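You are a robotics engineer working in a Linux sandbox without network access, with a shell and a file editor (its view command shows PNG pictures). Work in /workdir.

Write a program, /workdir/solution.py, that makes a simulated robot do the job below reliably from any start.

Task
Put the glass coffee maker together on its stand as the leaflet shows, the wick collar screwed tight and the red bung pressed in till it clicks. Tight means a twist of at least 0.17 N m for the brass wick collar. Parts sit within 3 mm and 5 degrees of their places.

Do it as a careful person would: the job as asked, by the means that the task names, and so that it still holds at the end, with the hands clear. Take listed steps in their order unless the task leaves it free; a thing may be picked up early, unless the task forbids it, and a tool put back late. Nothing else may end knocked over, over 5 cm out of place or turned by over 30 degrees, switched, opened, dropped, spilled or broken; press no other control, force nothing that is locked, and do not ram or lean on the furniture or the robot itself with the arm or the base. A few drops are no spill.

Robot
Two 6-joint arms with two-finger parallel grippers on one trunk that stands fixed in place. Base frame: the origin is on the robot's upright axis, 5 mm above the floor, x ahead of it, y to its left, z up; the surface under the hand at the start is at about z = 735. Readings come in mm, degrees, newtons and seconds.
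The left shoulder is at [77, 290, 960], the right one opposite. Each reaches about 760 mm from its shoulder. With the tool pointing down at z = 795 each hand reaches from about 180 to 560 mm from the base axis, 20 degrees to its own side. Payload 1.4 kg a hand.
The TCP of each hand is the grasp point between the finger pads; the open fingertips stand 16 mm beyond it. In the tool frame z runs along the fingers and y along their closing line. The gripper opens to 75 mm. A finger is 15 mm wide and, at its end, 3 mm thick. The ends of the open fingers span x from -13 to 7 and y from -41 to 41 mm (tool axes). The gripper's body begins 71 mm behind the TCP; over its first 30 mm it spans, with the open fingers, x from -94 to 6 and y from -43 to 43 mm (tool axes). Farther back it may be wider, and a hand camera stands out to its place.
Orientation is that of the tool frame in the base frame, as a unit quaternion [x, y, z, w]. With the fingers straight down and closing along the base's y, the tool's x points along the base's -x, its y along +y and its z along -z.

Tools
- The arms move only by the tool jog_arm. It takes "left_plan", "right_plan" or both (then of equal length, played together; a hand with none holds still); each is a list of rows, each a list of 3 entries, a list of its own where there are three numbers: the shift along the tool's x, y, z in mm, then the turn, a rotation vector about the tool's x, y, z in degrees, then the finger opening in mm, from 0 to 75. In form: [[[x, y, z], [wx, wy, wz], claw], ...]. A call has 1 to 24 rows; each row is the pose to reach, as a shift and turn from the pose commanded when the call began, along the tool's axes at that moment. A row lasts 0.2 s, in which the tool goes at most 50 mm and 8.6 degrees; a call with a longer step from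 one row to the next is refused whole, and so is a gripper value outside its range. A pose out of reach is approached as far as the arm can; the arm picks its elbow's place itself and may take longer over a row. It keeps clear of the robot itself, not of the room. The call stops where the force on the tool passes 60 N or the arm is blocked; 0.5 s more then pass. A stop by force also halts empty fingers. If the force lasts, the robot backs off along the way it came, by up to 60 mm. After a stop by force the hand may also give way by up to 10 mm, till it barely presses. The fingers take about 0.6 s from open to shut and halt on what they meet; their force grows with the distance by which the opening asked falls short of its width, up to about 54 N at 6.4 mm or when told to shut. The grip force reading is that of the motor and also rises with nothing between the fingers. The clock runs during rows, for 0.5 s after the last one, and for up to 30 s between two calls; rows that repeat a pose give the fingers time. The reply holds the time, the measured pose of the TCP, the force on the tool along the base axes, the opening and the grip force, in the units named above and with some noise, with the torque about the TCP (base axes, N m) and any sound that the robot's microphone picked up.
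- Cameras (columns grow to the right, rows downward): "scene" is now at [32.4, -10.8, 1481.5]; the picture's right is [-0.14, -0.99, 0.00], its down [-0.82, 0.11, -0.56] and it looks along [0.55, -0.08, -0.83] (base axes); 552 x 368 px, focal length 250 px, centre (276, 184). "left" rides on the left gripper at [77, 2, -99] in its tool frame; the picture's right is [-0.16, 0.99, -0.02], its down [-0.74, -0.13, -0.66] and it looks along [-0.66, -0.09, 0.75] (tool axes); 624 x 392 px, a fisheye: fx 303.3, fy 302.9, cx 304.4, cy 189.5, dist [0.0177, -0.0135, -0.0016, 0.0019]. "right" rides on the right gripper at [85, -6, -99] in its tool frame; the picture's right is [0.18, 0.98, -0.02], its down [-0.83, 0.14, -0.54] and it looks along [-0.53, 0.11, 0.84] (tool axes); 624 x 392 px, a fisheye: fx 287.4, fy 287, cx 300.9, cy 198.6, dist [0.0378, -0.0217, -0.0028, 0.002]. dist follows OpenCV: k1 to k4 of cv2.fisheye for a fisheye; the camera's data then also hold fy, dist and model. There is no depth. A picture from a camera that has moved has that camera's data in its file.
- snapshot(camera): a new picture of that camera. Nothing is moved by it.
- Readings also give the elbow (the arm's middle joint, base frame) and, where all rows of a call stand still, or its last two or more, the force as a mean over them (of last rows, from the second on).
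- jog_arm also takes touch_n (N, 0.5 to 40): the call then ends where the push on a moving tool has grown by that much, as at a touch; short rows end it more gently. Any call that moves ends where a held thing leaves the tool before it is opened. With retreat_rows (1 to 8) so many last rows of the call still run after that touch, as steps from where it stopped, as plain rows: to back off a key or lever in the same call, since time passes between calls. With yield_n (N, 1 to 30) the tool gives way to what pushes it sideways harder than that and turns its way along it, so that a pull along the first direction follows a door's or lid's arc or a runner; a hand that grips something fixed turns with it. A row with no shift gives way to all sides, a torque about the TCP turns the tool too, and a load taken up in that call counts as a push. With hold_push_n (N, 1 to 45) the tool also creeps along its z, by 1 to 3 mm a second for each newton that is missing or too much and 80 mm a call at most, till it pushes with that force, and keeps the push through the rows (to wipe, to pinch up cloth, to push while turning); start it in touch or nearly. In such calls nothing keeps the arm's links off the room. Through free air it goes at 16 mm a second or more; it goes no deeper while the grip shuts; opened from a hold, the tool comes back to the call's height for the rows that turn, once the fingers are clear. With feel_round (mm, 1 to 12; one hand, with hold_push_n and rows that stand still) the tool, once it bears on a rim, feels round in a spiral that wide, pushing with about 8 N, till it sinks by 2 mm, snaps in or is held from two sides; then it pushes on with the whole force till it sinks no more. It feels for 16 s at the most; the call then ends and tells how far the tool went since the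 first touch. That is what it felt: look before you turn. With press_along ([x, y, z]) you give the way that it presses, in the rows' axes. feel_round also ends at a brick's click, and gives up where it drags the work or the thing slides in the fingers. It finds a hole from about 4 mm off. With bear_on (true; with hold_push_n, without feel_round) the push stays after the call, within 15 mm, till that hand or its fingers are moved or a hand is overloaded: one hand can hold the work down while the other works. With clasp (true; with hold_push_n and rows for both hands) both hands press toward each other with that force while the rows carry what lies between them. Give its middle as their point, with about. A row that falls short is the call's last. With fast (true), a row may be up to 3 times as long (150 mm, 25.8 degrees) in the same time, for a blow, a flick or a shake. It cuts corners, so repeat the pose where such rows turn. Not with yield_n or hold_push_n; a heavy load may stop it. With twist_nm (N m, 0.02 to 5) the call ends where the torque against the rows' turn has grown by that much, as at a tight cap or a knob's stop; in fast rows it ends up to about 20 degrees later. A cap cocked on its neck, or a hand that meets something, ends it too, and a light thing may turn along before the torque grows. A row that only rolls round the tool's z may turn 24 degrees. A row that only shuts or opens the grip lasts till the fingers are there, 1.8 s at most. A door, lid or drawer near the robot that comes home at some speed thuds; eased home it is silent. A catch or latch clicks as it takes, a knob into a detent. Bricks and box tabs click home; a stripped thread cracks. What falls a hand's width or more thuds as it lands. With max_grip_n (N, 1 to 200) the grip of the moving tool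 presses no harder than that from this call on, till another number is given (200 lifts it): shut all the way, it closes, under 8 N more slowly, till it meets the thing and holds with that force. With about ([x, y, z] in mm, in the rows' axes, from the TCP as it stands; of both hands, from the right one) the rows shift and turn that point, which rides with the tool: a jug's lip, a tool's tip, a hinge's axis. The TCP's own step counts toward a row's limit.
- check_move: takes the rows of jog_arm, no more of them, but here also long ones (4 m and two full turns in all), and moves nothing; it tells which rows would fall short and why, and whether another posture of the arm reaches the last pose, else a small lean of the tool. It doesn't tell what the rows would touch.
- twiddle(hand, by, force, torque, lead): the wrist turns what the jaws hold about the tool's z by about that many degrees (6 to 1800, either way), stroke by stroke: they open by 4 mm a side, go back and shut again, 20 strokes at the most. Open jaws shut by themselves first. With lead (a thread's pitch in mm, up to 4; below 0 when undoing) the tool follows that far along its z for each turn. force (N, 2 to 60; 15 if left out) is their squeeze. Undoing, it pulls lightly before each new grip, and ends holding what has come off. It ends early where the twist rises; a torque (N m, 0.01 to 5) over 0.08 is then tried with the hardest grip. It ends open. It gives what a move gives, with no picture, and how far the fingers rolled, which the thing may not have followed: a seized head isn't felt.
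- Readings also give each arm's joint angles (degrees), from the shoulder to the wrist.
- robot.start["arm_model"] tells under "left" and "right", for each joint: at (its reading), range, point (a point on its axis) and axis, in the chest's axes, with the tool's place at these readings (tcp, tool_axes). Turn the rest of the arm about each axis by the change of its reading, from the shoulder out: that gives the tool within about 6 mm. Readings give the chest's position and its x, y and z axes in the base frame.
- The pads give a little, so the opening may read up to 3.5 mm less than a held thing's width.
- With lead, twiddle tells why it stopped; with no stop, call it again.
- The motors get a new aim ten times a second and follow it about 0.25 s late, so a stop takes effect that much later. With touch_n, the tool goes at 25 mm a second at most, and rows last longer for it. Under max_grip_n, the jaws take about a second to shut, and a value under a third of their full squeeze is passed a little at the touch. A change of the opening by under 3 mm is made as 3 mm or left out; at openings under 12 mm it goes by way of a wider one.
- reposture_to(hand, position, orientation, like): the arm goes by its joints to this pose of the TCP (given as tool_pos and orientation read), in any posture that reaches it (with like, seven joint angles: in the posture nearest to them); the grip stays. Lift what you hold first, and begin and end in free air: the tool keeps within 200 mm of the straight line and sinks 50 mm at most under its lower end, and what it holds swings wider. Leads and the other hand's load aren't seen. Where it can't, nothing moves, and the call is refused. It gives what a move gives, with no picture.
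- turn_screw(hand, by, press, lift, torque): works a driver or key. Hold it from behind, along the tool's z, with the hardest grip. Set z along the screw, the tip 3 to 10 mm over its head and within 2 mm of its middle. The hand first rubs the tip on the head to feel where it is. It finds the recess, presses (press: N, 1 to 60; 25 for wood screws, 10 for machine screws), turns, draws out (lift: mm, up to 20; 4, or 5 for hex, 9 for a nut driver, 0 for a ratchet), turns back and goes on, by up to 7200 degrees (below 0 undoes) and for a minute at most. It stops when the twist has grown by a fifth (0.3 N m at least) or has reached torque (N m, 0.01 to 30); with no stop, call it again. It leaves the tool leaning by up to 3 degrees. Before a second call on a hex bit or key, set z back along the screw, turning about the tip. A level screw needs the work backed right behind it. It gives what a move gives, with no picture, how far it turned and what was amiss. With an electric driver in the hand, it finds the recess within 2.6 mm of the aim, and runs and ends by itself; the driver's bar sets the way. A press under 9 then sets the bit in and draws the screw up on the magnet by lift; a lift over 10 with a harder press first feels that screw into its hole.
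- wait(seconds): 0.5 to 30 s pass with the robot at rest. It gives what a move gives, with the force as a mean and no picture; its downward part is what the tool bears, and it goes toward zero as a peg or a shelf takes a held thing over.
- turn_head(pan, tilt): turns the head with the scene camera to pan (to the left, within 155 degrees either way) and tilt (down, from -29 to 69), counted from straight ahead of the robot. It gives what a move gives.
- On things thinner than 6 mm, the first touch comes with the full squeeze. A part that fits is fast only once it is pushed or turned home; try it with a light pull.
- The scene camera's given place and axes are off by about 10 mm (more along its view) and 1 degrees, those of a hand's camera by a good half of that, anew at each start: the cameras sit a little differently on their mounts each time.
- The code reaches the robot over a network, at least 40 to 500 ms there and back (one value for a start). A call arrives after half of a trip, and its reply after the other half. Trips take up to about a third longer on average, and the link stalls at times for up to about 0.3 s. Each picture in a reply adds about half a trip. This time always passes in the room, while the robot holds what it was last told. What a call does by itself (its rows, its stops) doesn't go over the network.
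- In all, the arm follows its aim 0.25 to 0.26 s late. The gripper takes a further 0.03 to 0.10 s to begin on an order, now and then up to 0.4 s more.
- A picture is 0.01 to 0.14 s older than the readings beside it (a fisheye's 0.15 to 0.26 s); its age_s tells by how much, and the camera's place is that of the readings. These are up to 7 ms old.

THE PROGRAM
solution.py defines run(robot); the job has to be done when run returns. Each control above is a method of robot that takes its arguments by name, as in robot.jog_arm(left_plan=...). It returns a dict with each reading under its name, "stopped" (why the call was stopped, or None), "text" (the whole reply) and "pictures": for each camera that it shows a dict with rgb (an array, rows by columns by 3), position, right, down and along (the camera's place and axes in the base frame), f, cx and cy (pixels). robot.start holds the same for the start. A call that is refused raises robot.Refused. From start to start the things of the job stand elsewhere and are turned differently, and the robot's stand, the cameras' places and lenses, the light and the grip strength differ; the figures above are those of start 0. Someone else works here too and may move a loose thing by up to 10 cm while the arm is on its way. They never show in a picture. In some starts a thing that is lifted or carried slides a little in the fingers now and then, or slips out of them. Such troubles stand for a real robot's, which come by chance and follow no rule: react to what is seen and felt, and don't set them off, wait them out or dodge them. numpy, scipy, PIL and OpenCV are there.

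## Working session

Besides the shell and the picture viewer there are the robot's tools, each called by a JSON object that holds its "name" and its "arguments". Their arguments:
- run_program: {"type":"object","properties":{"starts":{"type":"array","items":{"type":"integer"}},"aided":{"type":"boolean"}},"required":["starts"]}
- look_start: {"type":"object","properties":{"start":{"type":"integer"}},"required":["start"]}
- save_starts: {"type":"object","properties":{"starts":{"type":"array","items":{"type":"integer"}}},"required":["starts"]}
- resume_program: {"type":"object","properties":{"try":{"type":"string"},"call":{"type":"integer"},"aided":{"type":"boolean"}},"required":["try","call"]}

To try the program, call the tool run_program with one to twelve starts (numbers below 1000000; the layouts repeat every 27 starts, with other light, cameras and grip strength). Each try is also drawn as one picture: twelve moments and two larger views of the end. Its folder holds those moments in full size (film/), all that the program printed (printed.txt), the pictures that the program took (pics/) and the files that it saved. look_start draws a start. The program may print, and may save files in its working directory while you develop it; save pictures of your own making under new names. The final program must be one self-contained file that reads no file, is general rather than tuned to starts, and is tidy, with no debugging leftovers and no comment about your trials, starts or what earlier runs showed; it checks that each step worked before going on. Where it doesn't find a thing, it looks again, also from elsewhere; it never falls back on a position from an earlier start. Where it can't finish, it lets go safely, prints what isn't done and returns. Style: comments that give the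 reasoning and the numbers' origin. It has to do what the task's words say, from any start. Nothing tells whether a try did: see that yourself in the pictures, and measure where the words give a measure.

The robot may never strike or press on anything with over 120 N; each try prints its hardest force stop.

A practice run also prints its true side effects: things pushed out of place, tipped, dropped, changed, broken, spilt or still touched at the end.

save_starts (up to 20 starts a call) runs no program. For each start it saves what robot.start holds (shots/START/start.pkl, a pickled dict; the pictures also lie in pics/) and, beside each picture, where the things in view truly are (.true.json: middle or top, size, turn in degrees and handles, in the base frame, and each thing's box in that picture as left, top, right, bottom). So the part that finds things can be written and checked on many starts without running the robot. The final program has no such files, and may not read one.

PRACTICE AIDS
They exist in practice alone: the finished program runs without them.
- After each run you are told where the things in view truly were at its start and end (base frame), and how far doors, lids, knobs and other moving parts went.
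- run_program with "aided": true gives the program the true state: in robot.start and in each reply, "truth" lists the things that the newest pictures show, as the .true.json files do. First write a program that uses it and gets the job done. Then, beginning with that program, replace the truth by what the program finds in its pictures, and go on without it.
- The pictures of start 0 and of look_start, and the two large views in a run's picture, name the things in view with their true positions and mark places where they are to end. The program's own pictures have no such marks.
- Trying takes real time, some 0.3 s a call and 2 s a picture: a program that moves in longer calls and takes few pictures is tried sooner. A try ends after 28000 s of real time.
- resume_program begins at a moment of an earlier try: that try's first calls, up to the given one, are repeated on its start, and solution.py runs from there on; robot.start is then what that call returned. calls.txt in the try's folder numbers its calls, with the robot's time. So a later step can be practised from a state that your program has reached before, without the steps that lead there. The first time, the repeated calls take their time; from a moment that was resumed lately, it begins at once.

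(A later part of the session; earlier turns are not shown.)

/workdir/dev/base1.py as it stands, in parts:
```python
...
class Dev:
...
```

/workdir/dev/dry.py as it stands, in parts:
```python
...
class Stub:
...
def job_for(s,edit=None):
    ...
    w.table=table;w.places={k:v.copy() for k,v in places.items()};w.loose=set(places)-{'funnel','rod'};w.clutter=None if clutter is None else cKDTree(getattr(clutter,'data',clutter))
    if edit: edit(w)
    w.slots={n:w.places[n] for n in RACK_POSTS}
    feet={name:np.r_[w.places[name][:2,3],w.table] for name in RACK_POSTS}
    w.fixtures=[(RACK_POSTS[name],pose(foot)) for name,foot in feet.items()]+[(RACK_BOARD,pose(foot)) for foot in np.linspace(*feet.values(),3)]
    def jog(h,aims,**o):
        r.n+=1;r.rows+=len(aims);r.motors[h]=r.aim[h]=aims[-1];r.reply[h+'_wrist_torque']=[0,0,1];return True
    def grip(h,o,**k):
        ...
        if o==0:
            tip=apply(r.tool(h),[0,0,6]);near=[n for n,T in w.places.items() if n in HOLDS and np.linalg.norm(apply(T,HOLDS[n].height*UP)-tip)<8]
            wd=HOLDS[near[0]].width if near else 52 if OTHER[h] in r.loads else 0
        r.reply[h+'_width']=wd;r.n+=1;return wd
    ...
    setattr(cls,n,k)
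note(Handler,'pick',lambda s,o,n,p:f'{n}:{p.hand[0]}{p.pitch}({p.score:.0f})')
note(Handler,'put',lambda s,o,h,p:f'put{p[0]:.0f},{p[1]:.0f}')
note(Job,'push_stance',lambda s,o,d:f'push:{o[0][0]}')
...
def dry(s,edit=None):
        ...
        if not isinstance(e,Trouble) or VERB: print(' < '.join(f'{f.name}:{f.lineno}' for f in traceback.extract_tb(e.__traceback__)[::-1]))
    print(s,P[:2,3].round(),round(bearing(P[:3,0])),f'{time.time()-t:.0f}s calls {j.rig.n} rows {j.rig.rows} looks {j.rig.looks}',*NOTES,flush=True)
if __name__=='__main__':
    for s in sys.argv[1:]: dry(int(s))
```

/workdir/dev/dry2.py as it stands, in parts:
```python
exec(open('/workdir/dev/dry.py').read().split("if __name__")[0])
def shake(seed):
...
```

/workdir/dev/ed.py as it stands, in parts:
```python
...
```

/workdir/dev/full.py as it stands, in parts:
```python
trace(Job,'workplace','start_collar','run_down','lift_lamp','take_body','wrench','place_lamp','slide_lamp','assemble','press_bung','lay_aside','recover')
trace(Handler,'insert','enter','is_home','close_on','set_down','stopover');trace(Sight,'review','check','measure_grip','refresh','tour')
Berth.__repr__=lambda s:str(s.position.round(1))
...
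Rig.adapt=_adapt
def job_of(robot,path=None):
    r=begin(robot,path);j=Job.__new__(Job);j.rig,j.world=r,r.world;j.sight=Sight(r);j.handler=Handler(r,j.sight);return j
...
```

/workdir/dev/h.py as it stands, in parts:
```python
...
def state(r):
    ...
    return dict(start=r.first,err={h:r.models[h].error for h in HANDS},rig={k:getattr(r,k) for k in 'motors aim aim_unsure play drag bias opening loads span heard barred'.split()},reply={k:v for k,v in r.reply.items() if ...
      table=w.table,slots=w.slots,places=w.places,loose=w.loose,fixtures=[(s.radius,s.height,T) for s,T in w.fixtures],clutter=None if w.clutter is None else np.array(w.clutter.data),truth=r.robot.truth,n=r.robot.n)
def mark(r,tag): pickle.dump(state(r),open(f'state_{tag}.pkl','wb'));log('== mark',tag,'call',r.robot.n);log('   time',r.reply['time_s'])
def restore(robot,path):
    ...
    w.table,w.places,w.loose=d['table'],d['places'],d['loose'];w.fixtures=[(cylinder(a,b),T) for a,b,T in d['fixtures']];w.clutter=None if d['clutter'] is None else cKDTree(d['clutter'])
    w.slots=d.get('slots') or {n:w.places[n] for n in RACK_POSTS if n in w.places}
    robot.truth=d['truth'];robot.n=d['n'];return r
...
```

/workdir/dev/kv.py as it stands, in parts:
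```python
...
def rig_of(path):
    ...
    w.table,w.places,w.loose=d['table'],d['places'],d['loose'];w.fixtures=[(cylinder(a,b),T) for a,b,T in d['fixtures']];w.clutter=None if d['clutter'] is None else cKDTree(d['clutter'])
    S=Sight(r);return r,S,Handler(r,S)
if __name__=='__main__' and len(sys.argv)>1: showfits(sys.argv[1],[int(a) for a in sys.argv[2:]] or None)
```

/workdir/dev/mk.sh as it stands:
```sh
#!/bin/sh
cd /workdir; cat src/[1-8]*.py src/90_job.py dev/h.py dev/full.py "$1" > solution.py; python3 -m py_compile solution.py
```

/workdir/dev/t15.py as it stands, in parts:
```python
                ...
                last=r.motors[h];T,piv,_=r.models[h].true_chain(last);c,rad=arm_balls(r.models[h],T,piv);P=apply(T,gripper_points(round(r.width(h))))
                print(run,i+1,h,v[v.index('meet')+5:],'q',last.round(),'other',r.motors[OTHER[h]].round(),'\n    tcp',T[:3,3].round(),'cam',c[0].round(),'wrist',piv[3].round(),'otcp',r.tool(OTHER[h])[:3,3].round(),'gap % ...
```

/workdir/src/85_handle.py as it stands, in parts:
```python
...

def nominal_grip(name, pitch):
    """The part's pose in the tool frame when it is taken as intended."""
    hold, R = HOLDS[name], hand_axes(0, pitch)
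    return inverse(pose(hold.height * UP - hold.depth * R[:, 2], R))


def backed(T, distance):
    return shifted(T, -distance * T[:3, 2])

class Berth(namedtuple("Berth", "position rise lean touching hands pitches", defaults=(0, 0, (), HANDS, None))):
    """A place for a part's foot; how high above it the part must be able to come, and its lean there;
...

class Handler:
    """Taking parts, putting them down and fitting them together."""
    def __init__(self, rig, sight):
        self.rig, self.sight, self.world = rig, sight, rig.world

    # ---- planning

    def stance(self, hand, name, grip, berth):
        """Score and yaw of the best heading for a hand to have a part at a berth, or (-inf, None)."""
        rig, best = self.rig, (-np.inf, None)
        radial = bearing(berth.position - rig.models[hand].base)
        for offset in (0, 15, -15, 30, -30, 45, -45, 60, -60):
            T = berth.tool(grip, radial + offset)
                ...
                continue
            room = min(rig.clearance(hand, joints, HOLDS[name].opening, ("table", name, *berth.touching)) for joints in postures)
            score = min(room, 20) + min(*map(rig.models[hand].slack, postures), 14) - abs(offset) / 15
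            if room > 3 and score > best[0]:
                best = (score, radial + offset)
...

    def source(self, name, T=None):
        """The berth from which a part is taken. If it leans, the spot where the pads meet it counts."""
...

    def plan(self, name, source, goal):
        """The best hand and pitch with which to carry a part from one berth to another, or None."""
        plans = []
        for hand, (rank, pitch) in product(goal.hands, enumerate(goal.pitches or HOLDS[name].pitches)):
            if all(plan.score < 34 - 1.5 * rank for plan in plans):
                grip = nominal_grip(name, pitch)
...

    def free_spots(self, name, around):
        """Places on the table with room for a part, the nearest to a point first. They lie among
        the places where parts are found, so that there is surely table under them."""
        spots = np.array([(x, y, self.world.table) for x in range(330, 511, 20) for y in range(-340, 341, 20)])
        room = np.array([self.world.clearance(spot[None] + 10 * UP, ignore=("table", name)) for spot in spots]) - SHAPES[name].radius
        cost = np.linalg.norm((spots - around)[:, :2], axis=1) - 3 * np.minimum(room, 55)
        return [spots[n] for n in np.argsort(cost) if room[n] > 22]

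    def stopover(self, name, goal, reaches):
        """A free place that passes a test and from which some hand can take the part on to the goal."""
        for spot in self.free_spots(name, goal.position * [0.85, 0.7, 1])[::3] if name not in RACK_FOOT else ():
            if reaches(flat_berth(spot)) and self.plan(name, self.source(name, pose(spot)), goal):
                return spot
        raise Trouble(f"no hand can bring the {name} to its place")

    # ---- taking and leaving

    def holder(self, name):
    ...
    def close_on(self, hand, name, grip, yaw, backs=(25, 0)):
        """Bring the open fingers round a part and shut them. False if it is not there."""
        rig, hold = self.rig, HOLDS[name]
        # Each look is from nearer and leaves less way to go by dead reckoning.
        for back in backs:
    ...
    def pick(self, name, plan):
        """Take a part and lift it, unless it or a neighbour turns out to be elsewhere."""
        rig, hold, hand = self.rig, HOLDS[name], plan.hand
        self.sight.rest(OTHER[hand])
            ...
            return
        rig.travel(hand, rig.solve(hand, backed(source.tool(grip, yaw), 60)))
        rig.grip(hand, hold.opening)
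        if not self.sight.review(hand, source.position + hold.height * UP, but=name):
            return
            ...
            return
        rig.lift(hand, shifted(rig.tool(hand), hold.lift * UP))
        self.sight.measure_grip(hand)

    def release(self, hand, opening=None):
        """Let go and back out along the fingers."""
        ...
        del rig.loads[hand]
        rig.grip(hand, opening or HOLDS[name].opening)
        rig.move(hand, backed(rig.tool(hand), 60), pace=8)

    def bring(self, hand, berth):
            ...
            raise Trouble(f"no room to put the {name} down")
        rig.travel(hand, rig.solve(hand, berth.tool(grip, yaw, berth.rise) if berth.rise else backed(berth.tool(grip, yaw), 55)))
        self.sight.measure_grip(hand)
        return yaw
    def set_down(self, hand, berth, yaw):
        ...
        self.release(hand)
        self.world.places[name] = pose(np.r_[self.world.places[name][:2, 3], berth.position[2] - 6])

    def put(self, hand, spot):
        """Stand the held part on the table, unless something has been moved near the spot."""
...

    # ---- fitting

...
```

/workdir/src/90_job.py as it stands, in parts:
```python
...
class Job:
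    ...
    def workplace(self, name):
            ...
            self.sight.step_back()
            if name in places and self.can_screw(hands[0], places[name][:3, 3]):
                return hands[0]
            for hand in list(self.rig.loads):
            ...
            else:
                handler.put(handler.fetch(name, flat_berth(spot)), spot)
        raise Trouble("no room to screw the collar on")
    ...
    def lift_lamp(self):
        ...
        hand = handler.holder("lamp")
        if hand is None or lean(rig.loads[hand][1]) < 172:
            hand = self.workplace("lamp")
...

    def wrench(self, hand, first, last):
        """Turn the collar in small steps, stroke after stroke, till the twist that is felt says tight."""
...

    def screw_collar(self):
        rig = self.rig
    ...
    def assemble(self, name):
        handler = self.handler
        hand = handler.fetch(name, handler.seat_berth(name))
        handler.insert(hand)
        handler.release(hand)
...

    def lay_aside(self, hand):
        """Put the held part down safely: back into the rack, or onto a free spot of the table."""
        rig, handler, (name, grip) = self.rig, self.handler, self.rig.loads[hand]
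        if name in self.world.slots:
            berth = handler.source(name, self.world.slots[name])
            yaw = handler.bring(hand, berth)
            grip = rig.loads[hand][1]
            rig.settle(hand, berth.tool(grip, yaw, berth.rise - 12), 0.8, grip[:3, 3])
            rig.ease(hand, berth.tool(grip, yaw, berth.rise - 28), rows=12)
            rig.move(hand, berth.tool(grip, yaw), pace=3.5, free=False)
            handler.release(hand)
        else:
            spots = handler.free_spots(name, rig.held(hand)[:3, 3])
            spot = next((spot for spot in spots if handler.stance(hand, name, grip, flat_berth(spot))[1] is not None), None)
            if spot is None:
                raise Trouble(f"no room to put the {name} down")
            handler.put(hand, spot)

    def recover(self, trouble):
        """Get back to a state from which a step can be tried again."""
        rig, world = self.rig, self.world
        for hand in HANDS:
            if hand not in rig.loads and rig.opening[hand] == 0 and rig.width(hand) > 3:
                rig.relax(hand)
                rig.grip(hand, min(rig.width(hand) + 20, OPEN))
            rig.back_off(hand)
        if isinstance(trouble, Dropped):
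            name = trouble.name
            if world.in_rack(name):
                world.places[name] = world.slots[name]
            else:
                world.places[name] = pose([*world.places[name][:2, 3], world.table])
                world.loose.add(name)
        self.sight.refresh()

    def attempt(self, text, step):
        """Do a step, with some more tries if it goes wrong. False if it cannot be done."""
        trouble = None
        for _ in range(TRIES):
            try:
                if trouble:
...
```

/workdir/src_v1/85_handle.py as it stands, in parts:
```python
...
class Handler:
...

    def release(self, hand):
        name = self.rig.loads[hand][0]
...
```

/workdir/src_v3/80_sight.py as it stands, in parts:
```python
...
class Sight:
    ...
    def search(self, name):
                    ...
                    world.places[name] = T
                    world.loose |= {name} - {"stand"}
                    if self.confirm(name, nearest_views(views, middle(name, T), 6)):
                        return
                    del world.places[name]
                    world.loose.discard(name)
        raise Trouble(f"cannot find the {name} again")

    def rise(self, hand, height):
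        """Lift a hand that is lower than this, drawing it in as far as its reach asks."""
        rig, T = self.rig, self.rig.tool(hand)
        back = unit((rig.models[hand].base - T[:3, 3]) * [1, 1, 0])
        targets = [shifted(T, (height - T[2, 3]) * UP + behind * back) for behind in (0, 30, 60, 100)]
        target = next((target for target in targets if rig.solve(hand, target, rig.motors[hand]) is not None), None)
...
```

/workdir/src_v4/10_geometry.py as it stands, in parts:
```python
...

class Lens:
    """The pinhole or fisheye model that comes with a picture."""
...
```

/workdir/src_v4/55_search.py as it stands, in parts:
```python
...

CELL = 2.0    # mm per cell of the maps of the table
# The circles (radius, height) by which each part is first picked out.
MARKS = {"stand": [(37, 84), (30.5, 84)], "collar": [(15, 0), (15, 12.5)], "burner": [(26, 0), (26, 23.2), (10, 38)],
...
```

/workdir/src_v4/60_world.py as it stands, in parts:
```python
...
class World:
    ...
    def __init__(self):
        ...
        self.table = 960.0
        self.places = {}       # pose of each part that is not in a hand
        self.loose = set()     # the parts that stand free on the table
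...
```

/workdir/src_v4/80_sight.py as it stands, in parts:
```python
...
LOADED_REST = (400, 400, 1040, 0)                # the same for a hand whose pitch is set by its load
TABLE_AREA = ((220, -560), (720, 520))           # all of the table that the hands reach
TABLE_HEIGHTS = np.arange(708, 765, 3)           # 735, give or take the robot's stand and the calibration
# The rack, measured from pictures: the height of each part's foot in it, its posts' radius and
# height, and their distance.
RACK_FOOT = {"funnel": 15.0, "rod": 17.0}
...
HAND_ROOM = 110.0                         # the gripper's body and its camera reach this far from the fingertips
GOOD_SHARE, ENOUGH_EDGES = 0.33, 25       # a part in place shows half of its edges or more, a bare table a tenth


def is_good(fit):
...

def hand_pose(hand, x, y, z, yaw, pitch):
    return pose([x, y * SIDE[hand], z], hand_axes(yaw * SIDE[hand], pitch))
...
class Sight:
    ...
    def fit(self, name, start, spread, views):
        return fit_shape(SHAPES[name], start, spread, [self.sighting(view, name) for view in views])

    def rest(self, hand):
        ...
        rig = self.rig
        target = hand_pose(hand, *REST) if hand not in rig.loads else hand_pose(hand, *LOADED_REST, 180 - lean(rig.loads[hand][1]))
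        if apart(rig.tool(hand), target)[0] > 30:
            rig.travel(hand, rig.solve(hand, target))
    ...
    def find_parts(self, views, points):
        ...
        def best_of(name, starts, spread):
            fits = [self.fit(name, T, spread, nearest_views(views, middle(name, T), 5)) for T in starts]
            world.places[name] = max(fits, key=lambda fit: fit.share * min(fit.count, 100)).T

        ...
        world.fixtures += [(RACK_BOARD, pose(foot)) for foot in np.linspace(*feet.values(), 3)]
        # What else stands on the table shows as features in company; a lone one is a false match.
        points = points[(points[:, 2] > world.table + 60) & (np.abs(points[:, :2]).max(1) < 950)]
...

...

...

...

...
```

```bash
cd /workdir && cp -r src src_v5 && python3 - <<'E'
exec(open('dev/ed.py').read())
open('src/45_parts.py','a').write('''# The leans at which a part can rest on the table: on the edges of its outline's hull that its middle is over.
RESTS = {"stand": (), "collar": (0, 90, 144), "burner": (0, 90, 140, 180), "lamp": (0, 90, 119), "bung": (0, 66, 90, 180),
         "lid": (0, 139, 180), "globe": (0, 45, 77, 107), "funnel": (78, 89, 180), "rod": (94,)}
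TOPPLING = 25.0    # from a smaller lean than this, each part that can stand drops onto its foot


def resting(name, spot, tilt, yaw=0.0):
    """The pose of a part that rests with its middle over a spot, its top tilted toward the yaw."""
    R = turn([0, 0, yaw]) @ turn([0, tilt, 0])
    points = SHAPES[name].surface @ R.T
    return pose(spot - [*points[:, :2].mean(0), points[:, 2].min()], R)
''')
edit('src/10_geometry.py','''class Lens:''','''def grip_pitch(grip):
    """The pitch at which the hand has a part upright, from the part's pose in the tool frame."""
    return float(np.degrees(np.arctan2(-grip[0, 2], -grip[2, 2])))


class Lens:''')
edit('src/55_search.py','''CELL = 2.0    # mm per cell of the maps of the table
''','''TABLE_AREA = ((220, -560), (720, 520))    # all of the table that the hands reach
CELL, PLOT = 2.0, 4.0                     # mm per cell of the maps of edges, and of those of colour
PLOTS = np.dstack(np.meshgrid(*(np.arange(*ends, PLOT) for ends in zip(*TABLE_AREA)), 0.0, indexing="ij"))
''')
open('src/55_search.py','a').write('''

def cover(views, table, top, known):
    """For each plot, the share of the views in which it shows neither the bare table nor one of the
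    known (shape, pose) pairs. The table's colour is taken from the plots marked in top."""
    points, total, count = PLOTS + (table + 7) * UP, np.zeros(top.shape), 0.3
    for view in views:
        hidden = np.zeros(view.rgb.shape[:2], np.uint8)
        for shape, T in known:
            outline = apply(T, shape.edges(apply(inverse(T), view.T[:3, 3]), 4.0)[0])
            outline = view.pixels(outline[view.sees(outline)]).astype(np.int32)
            if len(outline):
                cv2.fillConvexPoly(hidden, cv2.convexHull(outline), 1)
        pixels = view.pixels(points)
        seen = view.sees(points) & (sample(cv2.dilate(hidden, np.ones((9, 9))), pixels) == 0)
        if (seen & top).sum() > 100:
            colour = sample(view.smooth, pixels)
            # Grain and soft shadows stay under 0.06 on this scale, the dullest part is over 0.12.
            odd = np.linalg.norm((colour / np.median(colour[seen & top], 0) - 1) @ CHANNELS.T * [0.5, 1, 1], axis=-1)
            total, count = total + seen * np.clip(odd / 0.06 - 1, 0, 1), count + seen
    return total / count
''')
edit('src/60_world.py','''        self.places = {}       # pose''','''        self.top = None        # which plots are the table's free top
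        self.places = {}       # pose''')
edit('src/80_sight.py',
'''TABLE_AREA = ((220, -560), (720, 520))           # all of the table that the hands reach
''','',
'''a bare table a tenth
''','''a bare table a tenth
SURE_SHARE = 0.45                         # the best of many wrong guesses comes to about 0.3
''',
'''def hand_pose(hand,''','''def merit(fit):
    return fit.share * min(fit.count, 100)


def hand_pose(hand,''',
'''        return fit_shape(SHAPES[name], start, spread, [self.sighting(view, name) for view in views])
''','''        return fit_shape(SHAPES[name], start, spread, [self.sighting(view, name) for view in views], middle(name, BASE))
''',
'''        target = hand_pose(hand, *REST) if hand not in rig.loads else hand_pose(hand, *LOADED_REST, 180 - lean(rig.loads[hand][1]))
''','''        place = (*LOADED_REST, np.clip(grip_pitch(rig.loads[hand][1]), 0, 90)) if hand in rig.loads else REST
        target = hand_pose(hand, *place)
''',
'''max(fits, key=lambda fit: fit.share * min(fit.count, 100)).T''','''max(fits, key=merit).T''',
'''        return max(fits, key=lambda fit: fit.share * min(fit.count, 100))
''','''        return max(fits, key=merit)

    def find_fallen(self, name, views):
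        """The best fit of a part, in any way that it can lie, where something unknown covers the table."""
        world, fits = self.world, [Fit(BASE, 0.0, 0)]
        covered = world.top * (cover(views, world.table, world.top, world.obstacles([name])) > 0.6)
        patches, count = ndimage.label(ndimage.binary_opening(covered, np.ones((2, 2))))
        for patch in sorted((PLOTS[patches == n + 1] for n in range(count)), key=len)[:-4:-1]:
            spot = patch.mean(0) + world.table * UP
            if len(patch) > 12 and max(fits, key=merit).share < SURE_SHARE:
                world.places[name] = resting(name, spot, RESTS[name][0])
                near = self.watch(self.watcher(spot), [spot + 15 * UP], 3, (10, 25, 40, 55), through=(name,))
                near += nearest_views(views, spot, 4 - len(near))
                for tilt in RESTS[name]:
                    level = 2 + 7 * np.abs(heading(tilt))    # the spread in the part's axes is wide only along the table
                    fits += [self.fit(name, resting(name, spot, tilt, yaw), [level[0], 9, level[1], 7 * bool(tilt % 180), 2 * bool(tilt % 180), 0], near)
                             for yaw in range(0, 360, 20 if tilt % 180 else 360)]
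                world.places[name] = max(fits, key=merit).T
                fits.append(self.refit(name, near))
        return max(fits, key=merit)
''',
'''        # What else stands on''','''        world.top = cover(views, world.table, np.abs(PLOTS[..., 0] - 450) < 150, world.obstacles()) < 0.5
        # What else stands on''',
'''        tilt = 0 if name in self.world.loose or name == "stand" else 1.0
        return self.fit(name, self.world.places[name], [2.5, 2.5, 1.5, tilt, tilt, 1.0 * (name == "stand")], views)
''','''        T = self.world.places[name]
        tilt = 3.0 if lean(T) > 5 else 0.0 if name in self.world.loose or name == "stand" else 1.0
        return self.fit(name, T, [2.5, 2.5, max(1.5, tilt), tilt, tilt, 1.0 * (name == "stand")], views)
''',
'''        if not self.confirm(name, self.watch(hand or self.watcher(was[:3, 3]), [middle(name, was)], through=(name,))):
            self.search(name)
''','''        views = self.watch(hand or self.watcher(was[:3, 3]), [middle(name, was)], through=(name, "funnel", "globe"))
        if not self.confirm(name, views):
            askew = self.fit(name, was, [6, 6, 4, 8, 8, 0], views)
            if was[2, 3] > self.world.table + 8 and is_good(askew) and askew.share > SURE_SHARE:
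                self.world.places[name] = askew.T
            else:
                self.search(name)
''',
'''        fit = self.pick_out(name, views, (last[:2] - 170, last[:2] + 170))
        if not is_good(fit):
            fit = self.pick_out(name, views + self.tour(), TABLE_AREA)
        if not is_good(fit):
            raise Trouble(f"cannot find the {name} again")
''','''        world.loose |= {name} - {"stand"}
        for area in ((last[:2] - 170, last[:2] + 170), TABLE_AREA):
            views += self.tour() if area is TABLE_AREA else []
            fit = self.pick_out(name, views, area)
            if fit.share < 0.6 and RESTS[name]:    # a part on its head has many of its edges where an upright one would
                fit = max(fit, self.find_fallen(name, views), key=merit)
            if is_good(fit) and fit.share > SURE_SHARE:
                break
        world.places[name] = was
        if not is_good(fit):
            raise Trouble(f"cannot find the {name} again")
''',
'''        if name != "stand":
            world.loose.add(name)
''','')
edit('src/85_handle.py',
'''    hold, R = HOLDS[name], hand_axes(0, pitch)
    return inverse(pose(hold.height * UP - hold.depth * R[:, 2], R))
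''','''    hold, R = HOLDS[name], hand_axes(0, pitch)
    # Fingers that come from below reach up past that spot, so theirs lies lower.
    return inverse(pose((hold.height - 9 * max(R[2, 2], 0)) * UP - hold.depth * R[:, 2], R))
''')
cut('src/85_handle.py','class Berth(','class Handler','''class Berth(namedtuple("Berth", "position rise lean touching hands pitches tilt heading", defaults=(0, 0, (), HANDS, None, 0, None))):
    """A place for a part's foot; how high above it the part must be able to come, and its lean there;
    the things that it and the fingers may come near; and the hands and pitches that will do. A part
    that lies has a tilt, and a heading toward which its top points unless that is left to the hand."""

    def tool(self, grip, yaw, height=0.0):
        """The tool's pose, at that yaw, that has the held part so high above the place."""
        side = np.copysign(1, grip_pitch(grip))    # a tilted part is always held from its upper side
        yaw = yaw if self.heading is None else self.heading + 180 * (side < 0)
        tilt = side * self.tilt - self.lean * max(height, 0) / max(self.rise, 1)
        R = turn([0, 0, yaw]) @ turn([0, tilt, 0]) @ turn([0, 0, -hand_yaw(inverse(grip))])
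        return pose(self.position + height * UP, R) @ inverse(grip)

    def offsets(self):
        """The hand's yaws that are worth trying, from the arm's own direction. A part is laid down
        across that direction, since only sideways does the wrist lean far enough both ways to right it."""
        return [0] if self.heading is not None else [90, -90] if TOPPLING < self.tilt < 180 else sorted(range(-90, 91, 15), key=abs)


def flat_berth(position, **options):
    """For leaving a part on something flat: it comes in along the fingers, to just above it."""
    return Berth(position + 6 * UP, **options)


''')
edit('src/85_handle.py',
'for offset in (0, 15, -15, 30, -30, 45, -45, 60, -60):','for offset in berth.offsets():')
cut('src/85_handle.py','    def source(self','    def plan(self','''    def on_host(self, name, T):
        return name not in ("burner", "lamp") and SEATS[name].host in self.world.places and np.linalg.norm(T[:3, 3] - self.home(name)) < 30

    def source(self, name, T=None):
        """The berth from which a part is taken. If it leans a little, the spot where the pads meet it counts."""
        T, hold = self.world.places[name] if T is None else T, HOLDS[name]
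        touching = neighbours(name) if self.on_host(name, T) else ()
        if TOPPLING < lean(T) < 165:
            return Berth(T[:3, 3], 35, touching=touching, tilt=lean(T), heading=bearing(T[:3, 2]))
        foot = apply(T, hold.height * UP) - np.copysign(hold.height, T[2, 2]) * UP
        return Berth(foot, hold.lift, touching=touching, tilt=180 * (T[2, 2] < 0))

''')
cut('src/85_handle.py','    def free_spots(self','    def stopover(self','''    def free_spots(self, name, around):
        """Places on the table with room for a part, the nearest to a point first."""
        world, radius = self.world, SHAPES[name].radius
        inland = PLOT * ndimage.distance_transform_edt(world.top) > radius + 25
        spots = PLOTS[::5, ::5][inland[::5, ::5]] + world.table * UP
        spots = spots[(np.abs(spots - [420, 0, 0])[:, :2] <= [120, 340]).all(1)]    # where a steep hand reaches
        room = np.array([world.clearance(spot[None] + 10 * UP, ignore=("table", name)) for spot in spots]) - radius
        cost = np.linalg.norm((spots - around)[:, :2], axis=1) - 3 * np.minimum(room, 55)
        return [spots[n] for n in np.argsort(cost) if room[n] > 22]

    def free_berths(self, name, around):
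        """Berths on the table for a part, from upright to upside down."""
        spots = self.free_spots(name, np.array([380, np.clip(around[1], -250, 250), 0]))[:48:4]
        for tilt in sorted({*RESTS[name], max(RESTS[name][0], TOPPLING - 8)}):
            yield from (flat_berth(np.r_[spot[:2], resting(name, spot, tilt)[2, 3]], tilt=tilt) for spot in spots)

''')
edit('src/85_handle.py',
'''self.sight.review(hand, source.position + hold.height * UP, but=name)''','''self.sight.review(hand, source.tool(grip, yaw)[:3, 3], but=name)''',
'''rig.lift(hand, shifted(rig.tool(hand), hold.lift * UP))''','''rig.lift(hand, shifted(rig.tool(hand), source.rise * UP))''',
'''        self.world.places[name] = pose(np.r_[self.world.places[name][:2, 3], berth.position[2] - 6])
''','''        support = berth.position[2] - 6 - resting(name, np.zeros(3), berth.tilt)[2, 3]
        T = self.world.places[name]
        if berth.tilt < TOPPLING:
            self.world.places[name] = pose([*T[:2, 3], support])
''')
edit('src/85_handle.py','''        support = berth.position[2] - 6 - resting(name, np.zeros(3), berth.tilt)[2, 3]
        T = self.world.places[name]
        if berth.tilt < TOPPLING:
            self.world.places[name] = pose([*T[:2, 3], support])
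''','''        if berth.tilt < TOPPLING:
            self.world.places[name] = pose([*self.world.places[name][:2, 3], self.world.table if berth.tilt else berth.position[2] - 6])
''')
cut('src/85_handle.py','    def put(self','    # ---- fitting','''    def put(self, hand, berth):
        """Leave the held part on the table, unless something has been moved near the berth."""
        name = self.rig.loads[hand][0]
        yaw = self.bring(hand, berth)
        if self.sight.review(hand, berth.position):
            self.set_down(hand, berth, yaw)
            self.world.loose.add(name)
            if berth.tilt or not self.sight.confirm(name, [self.rig.look(hand)]):
                self.sight.check(name, hand)

    def turn_over(self, name):
        """Stand a fallen part up, or else lay it down so that the next go can."""
        source = self.source(name)
        for berth in self.free_berths(name, source.position):
            if -10 < source.tilt - berth.tilt < 115:
                # At best the hand leans as far one way to take it as the other way to leave it.
                pitches = [side * ((source.tilt + berth.tilt) / 2 + more) for more in sorted(range(-48, 49, 8), key=abs) for side in (1, -1)]
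                plan = self.plan(name, source, berth._replace(pitches=pitches))
                if plan:
                    self.pick(name, plan)
                    return self.put(plan.hand, berth) if self.holder(name) else None
        raise Trouble(f"no hand can stand the {name} up again")

    def fetch(self, name, goal):
        """Get a part into a hand that can take it to the goal, by way of a stopover if none can at once."""
        for _ in range(10):
            hand = self.holder(name)
            if hand:
                self.sight.rest(OTHER[hand])
                grip = self.rig.loads[hand][1]
                suits = hand in goal.hands and (not goal.pitches or np.abs(np.subtract(goal.pitches, grip_pitch(grip))).min() < 7)
                if suits and self.stance(hand, name, grip, goal)[1] is not None:
                    return hand
                self.put(hand, self.stopover(name, goal, lambda berth: self.stance(hand, name, grip, berth)[1] is not None))
                continue
            self.sight.step_back()
            source = self.source(name)
            plan = self.plan(name, source, goal)
            if source.tilt and not plan:
                self.turn_over(name)
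            else:
                self.pick(name, plan or self.plan(name, source, self.stopover(name, goal, lambda berth: self.plan(name, source, berth))))
        raise Trouble(f"cannot get hold of the {name}")

''')
edit('src/85_handle.py','''"""A free place that passes''','''"""A free berth that passes''','''                return spot
        raise Trouble(f"no hand can bring''','''                return flat_berth(spot)
        raise Trouble(f"no hand can bring''')
edit('src/90_job.py',
'''            if name in places and self.can_screw(hands[0], places[name][:3, 3]):
''','''            stands = name in places and lean(places[name]) < 5 and places[name][2, 3] < self.world.table + 8
            if stands and self.can_screw(hands[0], places[name][:3, 3]):
''',
'''handler.put(handler.fetch(name, flat_berth(spot)), spot)''','''handler.put(handler.fetch(name, flat_berth(spot)), flat_berth(spot))''',
'''if hand is None or lean(rig.loads[hand][1]) < 172:''','''if hand is None or abs(grip_pitch(rig.loads[hand][1])) > 8:''')
cut('src/90_job.py','    def wrench(self','    def screw_collar(self','''    def stroke(self, hand, berth, yaw, last):
        """Turn the collar in small steps up to the last yaw. True as soon as the twist that is felt says tight."""
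        rig, grip, felt = self.rig, self.rig.loads[hand][1], 0.0
        while yaw > last:
            # Against a hard stop the two wrists' springs build up 0.09 N m a degree.
            yaw -= 4 if felt < TIGHT / 2 else 1.5
            rig.follow(hand, [berth.tool(grip, yaw)], 12)
            felt = rig.reply[hand + "_wrist_torque"][2]
            if felt > TIGHT - 0.05 and self.twist(hand) > TIGHT:
                rig.follow(hand, [berth.tool(grip, hand_yaw(rig.tool(hand)) + 2)], 10)
                return True
        return False

    def wrench(self, hand, first, last):
        """Turn the collar stroke after stroke while the other hand holds the burner."""
        rig, load, berth = self.rig, self.rig.loads[hand], Berth(self.rig.held(hand)[:3, 3])
        for _ in range(int(THREAD / (first - last)) + 2):
            if self.stroke(hand, berth, first, last):
                return
            del rig.loads[hand]
            try:
                rig.grip(hand, HOLDS["lamp"].opening)
                rig.move(hand, berth.tool(load[1], first), pace=30)
                rig.settle(hand, berth.tool(load[1], first), 2)
            finally:
                rig.loads[hand] = load
                rig.grip(hand, 0)
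        raise Trouble("the collar does not get tight")

''')
edit('src/90_job.py','''        handler = self.handler
        hand = handler.fetch(name, handler.seat_berth(name))
''','''        handler, T = self.handler, self.world.places.get(name)
        if T is not None and handler.on_host(name, T):    # an earlier try has left it there
            hand = self.sight.watcher(T[:3, 3])
            self.sight.check(name, hand)
            if handler.on_host(name, self.world.places[name]) and handler.is_home(name, hand):
                return
        hand = handler.fetch(name, handler.seat_berth(name))
''')
cut('src/90_job.py','    def lay_aside(self','    def attempt(self','''    def lay_aside(self, hand):
        """Put the held part down safely: back into the rack, or onto a free spot of the table."""
        rig, handler, (name, grip) = self.rig, self.handler, self.rig.loads[hand]
        berths = [handler.source(name, self.world.slots[name])] if name in self.world.slots else []
        berths += handler.free_berths(name, rig.held(hand)[:3, 3])
        berth = next((berth for berth in berths if handler.stance(hand, name, grip, berth)[1] is not None), None)
        if berth is None:
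            raise Trouble(f"no room to put the {name} down")
        if not berth.rise:
            return handler.put(hand, berth)
        yaw = handler.bring(hand, berth)
        grip = rig.loads[hand][1]
        rig.settle(hand, berth.tool(grip, yaw, berth.rise - 12), 0.8, grip[:3, 3])
        rig.ease(hand, berth.tool(grip, yaw, berth.rise - 28), rows=12)
        rig.move(hand, berth.tool(grip, yaw), pace=3.5, free=False)
        handler.release(hand)

    def follow_fall(self, name):
        """Look for a part that has slipped out, first where it would be if it fell straight down."""
        world, below = self.world, self.world.places[name][:2, 3]
        seated = name not in ("burner", "lamp") and SEATS[name].host in world.places and np.linalg.norm(self.handler.home(name)[:2] - below) < 12
        if world.in_rack(name):
            world.places[name] = world.slots[name]
        elif seated:
            world.places[name] = pose(self.handler.home(name))
        else:
            on_plate = SHAPES["stand"].distance(apply(inverse(world.places["stand"]), [[*below, world.table + 5]]))[0] < 0
            world.places[name] = resting(name, np.r_[below, world.table + Stand.PLATE_TOP * on_plate], RESTS[name][0])
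            world.loose.add(name)

    def recover(self, trouble):
        """Get back to a state from which a step can be tried again."""
        rig = self.rig
        if isinstance(trouble, Dropped):
            self.follow_fall(trouble.name)
        for hand in HANDS:
            if hand not in rig.loads and rig.opening[hand] == 0 and rig.width(hand) > 3:
                rig.relax(hand)
                rig.grip(hand, min(rig.width(hand) + 20, OPEN))
            rig.back_off(hand)
        if isinstance(trouble, Dropped):
            self.sight.step_back()
            self.sight.check(trouble.name)
        self.sight.refresh()

''')
edit('src/90_job.py','''"""Look for a part that has slipped out, first where it would be if it fell straight down."""''','''"""Expect a part that has slipped out where it would be if it fell straight down."""''')
E
cat > dev/t_fall.py <<'E'
exec(open('dev/kv.py').read().split("if __name")[0])
sur=list(range(7,38,3))+list(range(41,72,3));srch=[320,323,326,329];tour=list(range(333,358,3))+list(range(361,386,3))
M,V,F,L=keep2('033_start11',sur+srch+tour+[314,317]);r,S,H=rig_of('runs/033_start11/state_trouble2.pkl');w=r.world
w0=rig_of('runs/033_start11/state_step0.pkl')[0].world
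w.top=cover([V[n] for n in sur],w.table,np.abs(PLOTS[...,0]-450)<150,w0.obstacles())<0.5
pickle.dump(w.top,open('dev/top11.pkl','wb'))
ims=[w.top*1.0]+[cover([V[n] for n in nos],w.table,w.top,w.obstacles(['lamp']))*w.top for nos in (srch,tour)]
grid([cv2.resize(np.dstack([(255*c[::-1,::-1]).astype(np.uint8)]*3),(540,250),interpolation=0) for c in ims],2)
S.watch=lambda *a,**k:[]
for nos in (srch,tour):
    t=time.time();f=S.find_fallen('lamp',[V[n] for n in nos]);print(f.T[:3,3],lean(f.T),bearing(f.T[:3,2]),f.share,f.count,time.time()-t)
E
python3 dev/t_fall.py
```

```text
[485.01 247.43 759.98] 89.72589349930381 95.07896839165643 0.714859437751004 249 3.6107072830200195
[487.59 249.32 757.84] 88.83117495709335 97.80138935762454 0.6388261851015802 443 6.063834190368652
```

View /workdir/v/a.png

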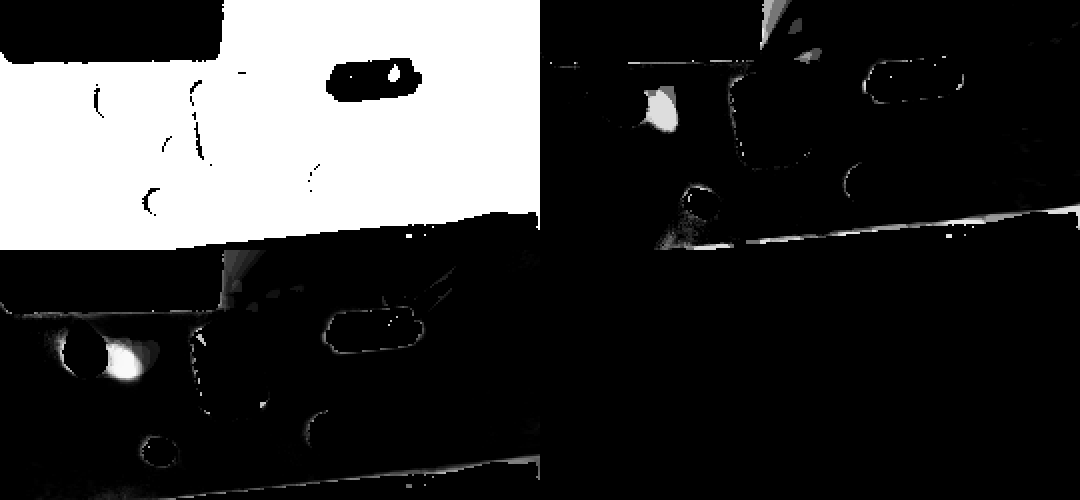

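```bash
cd /workdir && python3 - <<'E'
exec(open('dev/ed.py').read())
edit('src/80_sight.py','''        world.top = cover(views, world.table, np.abs(PLOTS[..., 0] - 450) < 150, world.obstacles()) < 0.5
''','''        covered = cover(views, world.table, np.abs(PLOTS[..., 0] - 450) < 150, world.obstacles()) > 0.4
        world.top = ~ndimage.binary_dilation(ndimage.binary_opening(covered, np.ones((3, 3))), iterations=2)
''')
edit('src/55_search.py','np.zeros(top.shape), 0.3','np.zeros(top.shape), 0.2 + 0.04 * len(views)')
edit('src/85_handle.py','> radius + 25','> radius + 15')
edit('dev/h.py','table=w.table,slots','top=w.top,table=w.table,slots',"    w.slots=d.get(","    w.top=d['top'] if 'top' in d else pickle.load(open('/workdir/dev/top11.pkl','rb'))\n    w.slots=d.get(")
edit('dev/kv.py',"    S=Sight(r);return","    w.top=d.get('top');w.slots=d.get('slots');S=Sight(r);return")
edit('dev/dry.py',"    if edit: edit(w)\n","    w.top=PLOTS[...,0]>270\n","    def jog(h,aims","    if edit: edit(w)\n    def jog(h,aims","-tip)<8]","-tip)<12]","f'put{p[0]:.0f},{p[1]:.0f}'","f'put{p[0][0]:.0f},{p[0][1]:.0f}'+(f'/{p.tilt:.0f}' if p.tilt else '')","{p.hand[0]}{p.pitch}(","{p.hand[0]}{p.pitch:.0f}(")
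E
python3 dev/t_fall.py
cat > dev/dry3.py <<'E'
exec(open('/workdir/dev/dry.py').read().split("if __name__")[0])
ORDER=['lamp','globe','bung','funnel','rod','lid']
def case(name,seed):
    g=np.random.default_rng(seed);j=job_for(seed%14);w=j.world;H=j.handler;NOTES.clear();t=time.time()
    if name in ORDER:
        for n in ('collar','burner'): del w.places[n];w.loose.discard(n)
        for n in ORDER[:ORDER.index(name)]: w.places[n]=pose(H.home(n));w.loose-={n,'stand'}
    tilt=g.choice([x for x in RESTS[name] if x])
    while True:
        T=resting(name,np.array([g.uniform(300,570),g.uniform(-330,330),w.table]),tilt,g.uniform(0,360))
        if w.clearance(apply(T,SHAPES[name].surface),ignore=('table',name))>0: break
    w.places[name]=T;w.loose.add(name)
    try:
        if name in('lamp','burner'): j.workplace(name)
        elif name=='collar': H.fetch(name,flat_berth(H.free_spots(name,np.array([380,200,0]))[0]))
        else: H.fetch(name,H.seat_berth(name))
    except Exception as e:
        NOTES.append('FAIL '+repr(e))
        if not isinstance(e,Trouble): traceback.print_exc()
    print(name,seed,middle(name,T)[:2].round(),tilt,round(bearing(T[:3,2])),'gap %.0f'%w.clearance(apply(T,SHAPES[name].surface),ignore=('table',name)),f'{time.time()-t:.0f}s',*NOTES,flush=True)
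if __name__=='__main__':
    for s in range(int(sys.argv[2]),int(sys.argv[3])): case(sys.argv[1],s)
E
export OMP_NUM_THREADS=1; timeout 550 python3 dev/dry3.py lamp 0 15 > v/d1.txt & timeout 550 python3 dev/dry3.py lamp 15 30 > v/d2.txt; wait; cat v/d1.txt v/d2.txt
```

```text
[485.03 247.45 759.96] 89.69538887515728 95.10109277456613 0.716 250 3.6589269638061523
[487.74 249.41 757.3 ] 88.241750248073 98.27264051865721 0.6325167037861915 449 6.211554527282715
lamp 0 [ 377. -302.] 119 6 gap 102 11s lamp:r104(28) put380,-260/90 lamp:r50(34) put340,220
lamp 1 [387. -55.] 90 -62 gap 33 2s lamp:r-53(10) FAIL Trouble('no free way for the right arm')
lamp 2 [384. 210.] 119 33 gap 71 8s lamp:l104(28) put380,200/90 lamp:l50(32) put380,200
lamp 3 [360. 197.] 119 -150 gap 17 14s lamp:l-104(26) put340,180/90 lamp:l50(32) put340,180
lamp 4 [442. 317.] 119 29 gap 13 14s lamp:l159(-10) put380,260/119 lamp:l76(14) put380,260/17 lamp:r50(34) put380,200
lamp 5 [517.  15.] 119 103 gap 21 29s lamp:l-96(24) put340,0/90 lamp:l78(11) put340,0/17 lamp:r50(33) put360,200
lamp 6 [389. -83.] 90 135 gap 19 3s lamp:r50(34) put340,160
lamp 7 [543. 186.] 119 81 gap 14 11s lamp:l-112(10) put420,120/90 lamp:l56(32) put420,120
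lamp 8 [ 396. -259.] 119 172 gap 18 24s lamp:r-112(20) put360,-220/90 lamp:r78(4) put360,-220/17 lamp:l50(34) put420,280
lamp 9 [378.  63.] 90 -80 gap 6 11s lamp:r-37(14) put320,20 lamp:r50(33) put320,160
lamp 10 [508. 214.] 119 -24 gap 5 9s lamp:l128(0) put380,300/90 lamp:l50(31) put360,320
lamp 11 [345. 285.] 90 25 gap 38 11s lamp:l78(1) put380,280/17 lamp:r50(34) put360,280
lamp 12 [ 392. -182.] 119 -119 gap 30 8s lamp:r-68(19) put360,-160/17 lamp:l50(34) put400,180
lamp 13 [317. 292.] 119 -139 gap 113 12s lamp:l-104(26) put380,260/90 lamp:l56(24) put380,240
lamp 14 [474.  27.] 90 -86 gap 27 8s lamp:r-70(8) FAIL Trouble('no free way for the right arm')
lamp 15 [ 453. -238.] 119 -101 gap 10 7s lamp:r-68(16) put340,-200/17 lamp:l50(32) put380,200
lamp 16 [352. 133.] 119 56 gap 39 3s lamp:l76(16) put340,140/17 lamp:r50(34) put380,200
lamp 17 [340.  41.] 119 133 gap 35 7s lamp:l-68(6) put320,20/17 lamp:r50(33) put340,180
lamp 18 [ 498. -142.] 119 30 gap 24 9s lamp:r120(16) put380,-160/90 lamp:r50(34) put380,200
lamp 19 [385. 140.] 119 -79 gap 40 12s lamp:l104(28) put360,160/90 lamp:l50(32) put360,200
lamp 20 [ 420. -250.] 119 -172 gap 36 7s lamp:r-68(15) put420,-280/17 lamp:r50(34) put340,160
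lamp 21 [468. 141.] 90 32 gap 59 25s lamp:l90(17) put380,100/90 lamp:l70(8) put380,100/17 lamp:l50(34) put420,120
lamp 22 [ 351. -275.] 119 -125 gap 8 23s lamp:r-143(-2) put360,-220/119 lamp:r113(22) put360,-220/90 lamp:r50(34) put420,280
lamp 23 [354. 144.] 90 169 gap 48 18s lamp:l-62(20) put360,160/17 lamp:r50(34) put320,160
lamp 24 [ 307. -107.] 90 136 gap 75 28s lamp:r-114(8) put380,-140/90 lamp:r56(16) put360,320
lamp 25 [ 297. -184.] 119 132 gap 6 14s lamp:r-112(10) put400,-260/90 lamp:r50(34) put360,280
lamp 26 [ 362. -290.] 119 -103 gap 20 8s lamp:r76(16) put320,-240/17 lamp:l50(34) put400,180
lamp 27 [ 382. -245.] 90 116 gap 5 3s lamp:r50(28) put380,240
lamp 28 [ 317. -116.] 119 -45 gap 93 13s lamp:r104(28) put360,-80/90 lamp:r50(33) put340,220
lamp 29 [436.  17.] 119 95 gap 45 14s lamp:l-76(2) put360,80/17 lamp:r50(34) put380,200
```

```bash
cd /workdir && python3 - <<'E'
exec(open('dev/ed.py').read())
cut('src/85_handle.py','def nominal_grip(','def backed(','''def hold_for(name, pitch):
    """The lamp's collar can only be had from above; from other sides it is taken by its body."""
    return HOLDS["burner" if name == "lamp" and not -12 < pitch < 66 else name]


def nominal_grip(name, pitch):
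    """The part's pose in the tool frame when it is taken as intended."""
    hold, R = hold_for(name, pitch), hand_axes(0, pitch)
    # Fingers that come from below reach up past that spot, so theirs lies lower.
    return inverse(pose((hold.height - 9 * max(R[2, 2], 0)) * UP - hold.depth * R[:, 2], R))


@lru_cache(maxsize=None)
def can_hold(name, pitch):
    """Whether the fingers, at this pitch, meet no wider part of the thing first."""
    fingers = gripper_points(round(hold_for(name, pitch).width))
    return SHAPES[name].distance(apply(inverse(nominal_grip(name, pitch)), fingers)).min() > -1.5


''')
edit('src/85_handle.py',
'''        rig, best = self.rig, (-np.inf, None)
''','''        rig, opening, best = self.rig, hold_for(name, grip_pitch(grip)).opening, (-np.inf, None)
''',
'rig.clearance(hand, joints, HOLDS[name].opening, ("table"','rig.clearance(hand, joints, opening, ("table"',
'''            if room > 3 and''','''            score -= 12 * sum(apart(T, missed)[0] < 8 and apart(T, missed)[1] < 3 for missed in self.missed)
            if room > 3 and''',
'''rig, sight, rig.world

''','''rig, sight, rig.world
        self.missed = []    # the tool's poses in which the part in question could not be had

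''',
'''            if all(plan.score < 34''','''            if can_hold(name, pitch) and all(plan.score < 34''',
'''        plans = []
''','''        plans = [Plan(-np.inf, "", 0)]
''',
'''        rig, hold = self.rig, HOLDS[name]
        # Each look''','''        rig, hold = self.rig, hold_for(name, grip_pitch(grip))
        # Each look''',
'''rig, hold, hand = self.rig, HOLDS[name], plan.hand''','''rig, hold, hand = self.rig, hold_for(name, plan.pitch), plan.hand''',
'''        rig.travel(hand, rig.solve(hand, backed(source.tool(grip, yaw), 60)))
''','''        self.missed.append(source.tool(grip, yaw))
        rig.travel(hand, rig.solve(hand, backed(source.tool(grip, yaw), 60), rig.solve(hand, source.tool(grip, yaw))))
''',
'''        rig.lift(hand, shifted(rig.tool(hand), source.rise * UP))
''','''        self.missed.clear()
        rig.lift(hand, shifted(rig.tool(hand), source.rise * UP))
''',
'''    def release(self, hand, opening=None):''','''    def release(self, hand):''',
'''        rig.grip(hand, opening or HOLDS[name].opening)
''','''        rig.grip(hand, np.clip(rig.span[hand] + 16, HOLDS[name].opening, OPEN))
''',
'''        rig.travel(hand, rig.solve(hand, berth.tool(grip, yaw, berth.rise) if berth.rise else backed(berth.tool(grip, yaw), 55)))
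''','''        T = berth.tool(grip, yaw)
        rig.travel(hand, rig.solve(hand, berth.tool(grip, yaw, berth.rise) if berth.rise else backed(T, 55), rig.solve(hand, T)))
''')
edit('dev/dry.py',"np.linalg.norm(apply(T,HOLDS[n].height*UP)-tip)<12]","np.linalg.norm(apply(T,hold_for(n,grip_pitch(spun(inverse(r.tool(h))@T,0))).height*UP)-tip)<12]","wd=HOLDS[near[0]].width if","wd=hold_for(near[0],grip_pitch(inverse(r.tool(h))@w.places[near[0]])).width if")
E
python3 - <<'E'
exec(open('/workdir/dev/lib.py').read())
for n in HOLDS: print(n,''.join('#' if can_hold(n,p) else '.' for p in range(-180,181,10)),all(can_hold(n,p) for p in HOLDS[n].pitches))
E
export OMP_NUM_THREADS=1 V=1; timeout 550 python3 dev/dry3.py lamp 0 15 > v/d1.txt & timeout 550 python3 dev/dry3.py lamp 15 30 > v/d2.txt; wait; cat v/d1.txt v/d2.txt | cut -c1-200
```

```text
collar ##################################### True
burner ##################################### True
lamp ##################################### True
globe ..........######################..... True
bung ##################################### True
funnel ##################################### True
rod ##################################### True
lid ............#################........ True
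lamp 0 [ 377. -302.] 119 6 gap 102 10s lamp:r104(28) put380,-260/90 lamp:r50(34) put340,220
lamp 1 [387. -55.] 90 -62 gap 33 28s lamp:l90(24) put360,-40/90 lamp:l61(10) put360,-40 lamp:r50(34) put380,200
lamp 2 [384. 210.] 119 33 gap 71 9s lamp:l104(28) put380,200/90 lamp:l50(32) put380,200
lamp 3 [360. 197.] 119 -150 gap 17 6s lamp:l76(10) put340,180/17 lamp:r50(34) put340,180
lamp 4 [442. 317.] 119 29 gap 13 27s lamp:l151(3) put380,260/119 lamp:l105(28) put380,260/90 lamp:l50(32) put380,200
lamp 5 [517.  15.] 119 103 gap 21 36s lamp:l-96(24) put340,0/90 lamp:r-53(16) put340,0/17 lamp:r50(33) put360,200
lamp 6 [389. -83.] 90 135 gap 19 3s lamp:r50(34) put340,160
lamp 7 [543. 186.] 119 81 gap 14 12s lamp:l-104(26) put420,120/90 lamp:l56(32) put420,120
lamp 8 [ 396. -259.] 119 172 gap 18 8s lamp:r-68(10) put320,-200/17 lamp:l50(34) put420,280
lamp 9 [378.  63.] 90 -80 gap 6 18s lamp:r-38(8) put340,120/17 lamp:r50(34) put320,160
lamp 10 [508. 214.] 119 -24 gap 5 10s FAIL Trouble('no hand can stand the lamp up again')
lamp 11 [345. 285.] 90 25 gap 38 12s lamp:l70(10) put380,280/17 lamp:r50(34) put360,280
lamp 12 [ 392. -182.] 119 -119 gap 30 8s lamp:r-68(10) put360,-160/17 lamp:l50(34) put400,180
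lamp 13 [317. 292.] 119 -139 gap 113 13s lamp:l-104(26) put380,260/90 lamp:l50(18) put380,240
lamp 14 [474.  27.] 90 -86 gap 27 15s lamp:r-54(21) put320,-60/17 lamp:r50(33) put340,220
lamp 15 [ 453. -238.] 119 -101 gap 10 7s lamp:r-68(10) put340,-200/17 lamp:l50(32) put380,200
lamp 16 [352. 133.] 119 56 gap 39 5s lamp:l68(18) put340,140/17 lamp:r50(34) put380,200
lamp 17 [340.  41.] 119 133 gap 35 10s lamp:l-60(13) put340,80/17 lamp:r50(34) put340,180
lamp 18 [ 498. -142.] 119 30 gap 24 22s lamp:r120(15) put380,-160/90 lamp:r-54(18) put380,-160/17 lamp:r50(32) put380,200
lamp 19 [385. 140.] 119 -79 gap 40 13s lamp:l104(28) put360,160/90 lamp:l50(32) put360,200
lamp 20 [ 420. -250.] 119 -172 gap 36 8s lamp:r-68(10) put420,-280/17 lamp:r50(34) put340,160
lamp 21 [468. 141.] 90 32 gap 59 28s lamp:l98(19) put380,100/90 lamp:l70(14) put380,100/17 lamp:l50(34) put420,120
lamp 22 [ 351. -275.] 119 -125 gap 8 8s lamp:r-68(10) put320,-200/17 lamp:l50(34) put420,280
lamp 23 [354. 144.] 90 169 gap 48 6s lamp:l-45(16) put360,160 lamp:r50(34) put320,160
lamp 24 [ 307. -107.] 90 136 gap 75 29s lamp:r-74(18) put380,-140/90 lamp:r56(16) put360,320
lamp 25 [ 297. -184.] 119 132 gap 6 14s lamp:r-104(20) put400,-260/90 lamp:r50(34) put360,280
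lamp 26 [ 362. -290.] 119 -103 gap 20 7s lamp:r-68(10) put320,-240/17 lamp:l50(34) put400,180
lamp 27 [ 382. -245.] 90 116 gap 5 3s lamp:r50(28) put380,240
lamp 28 [ 317. -116.] 119 -45 gap 93 13s lamp:r104(28) put360,-80/90 lamp:r50(33) put340,220
lamp 29 [436.  17.] 119 95 gap 45 10s lamp:l-68(4) put340,20/17 lamp:r50(34) put380,200
```

```bash
cd /workdir && python3 - <<'E'
exec(open('dev/ed.py').read())
edit('dev/full.py',"'set_down','stopover')","'set_down','stopover','turn_over')","def job_of(","""_ff=Sight.find_fallen
def ff(s,n,v):
    q=QUIET[0];QUIET[0]=True
    try: f=_ff(s,n,v)
    finally: QUIET[0]=q
    log('   fallen',n,middle(n,f.T).round(1),'lean %.0f head %.0f share %.2f n %d'%(lean(f.T),bearing(f.T[:3,2]),f.share,f.count),tr(s.rig,n));return f
Sight.find_fallen=ff
def job_of(""")
E
cat > dev/x19.py <<'E'
def run(robot): go(robot,'/workdir/runs/033_start11/state_trouble2.pkl',1,2,lambda j:j.recover(Dropped('lamp','left')))
E
sh dev/mk.sh dev/x19.py
```

```text
(no output)
```

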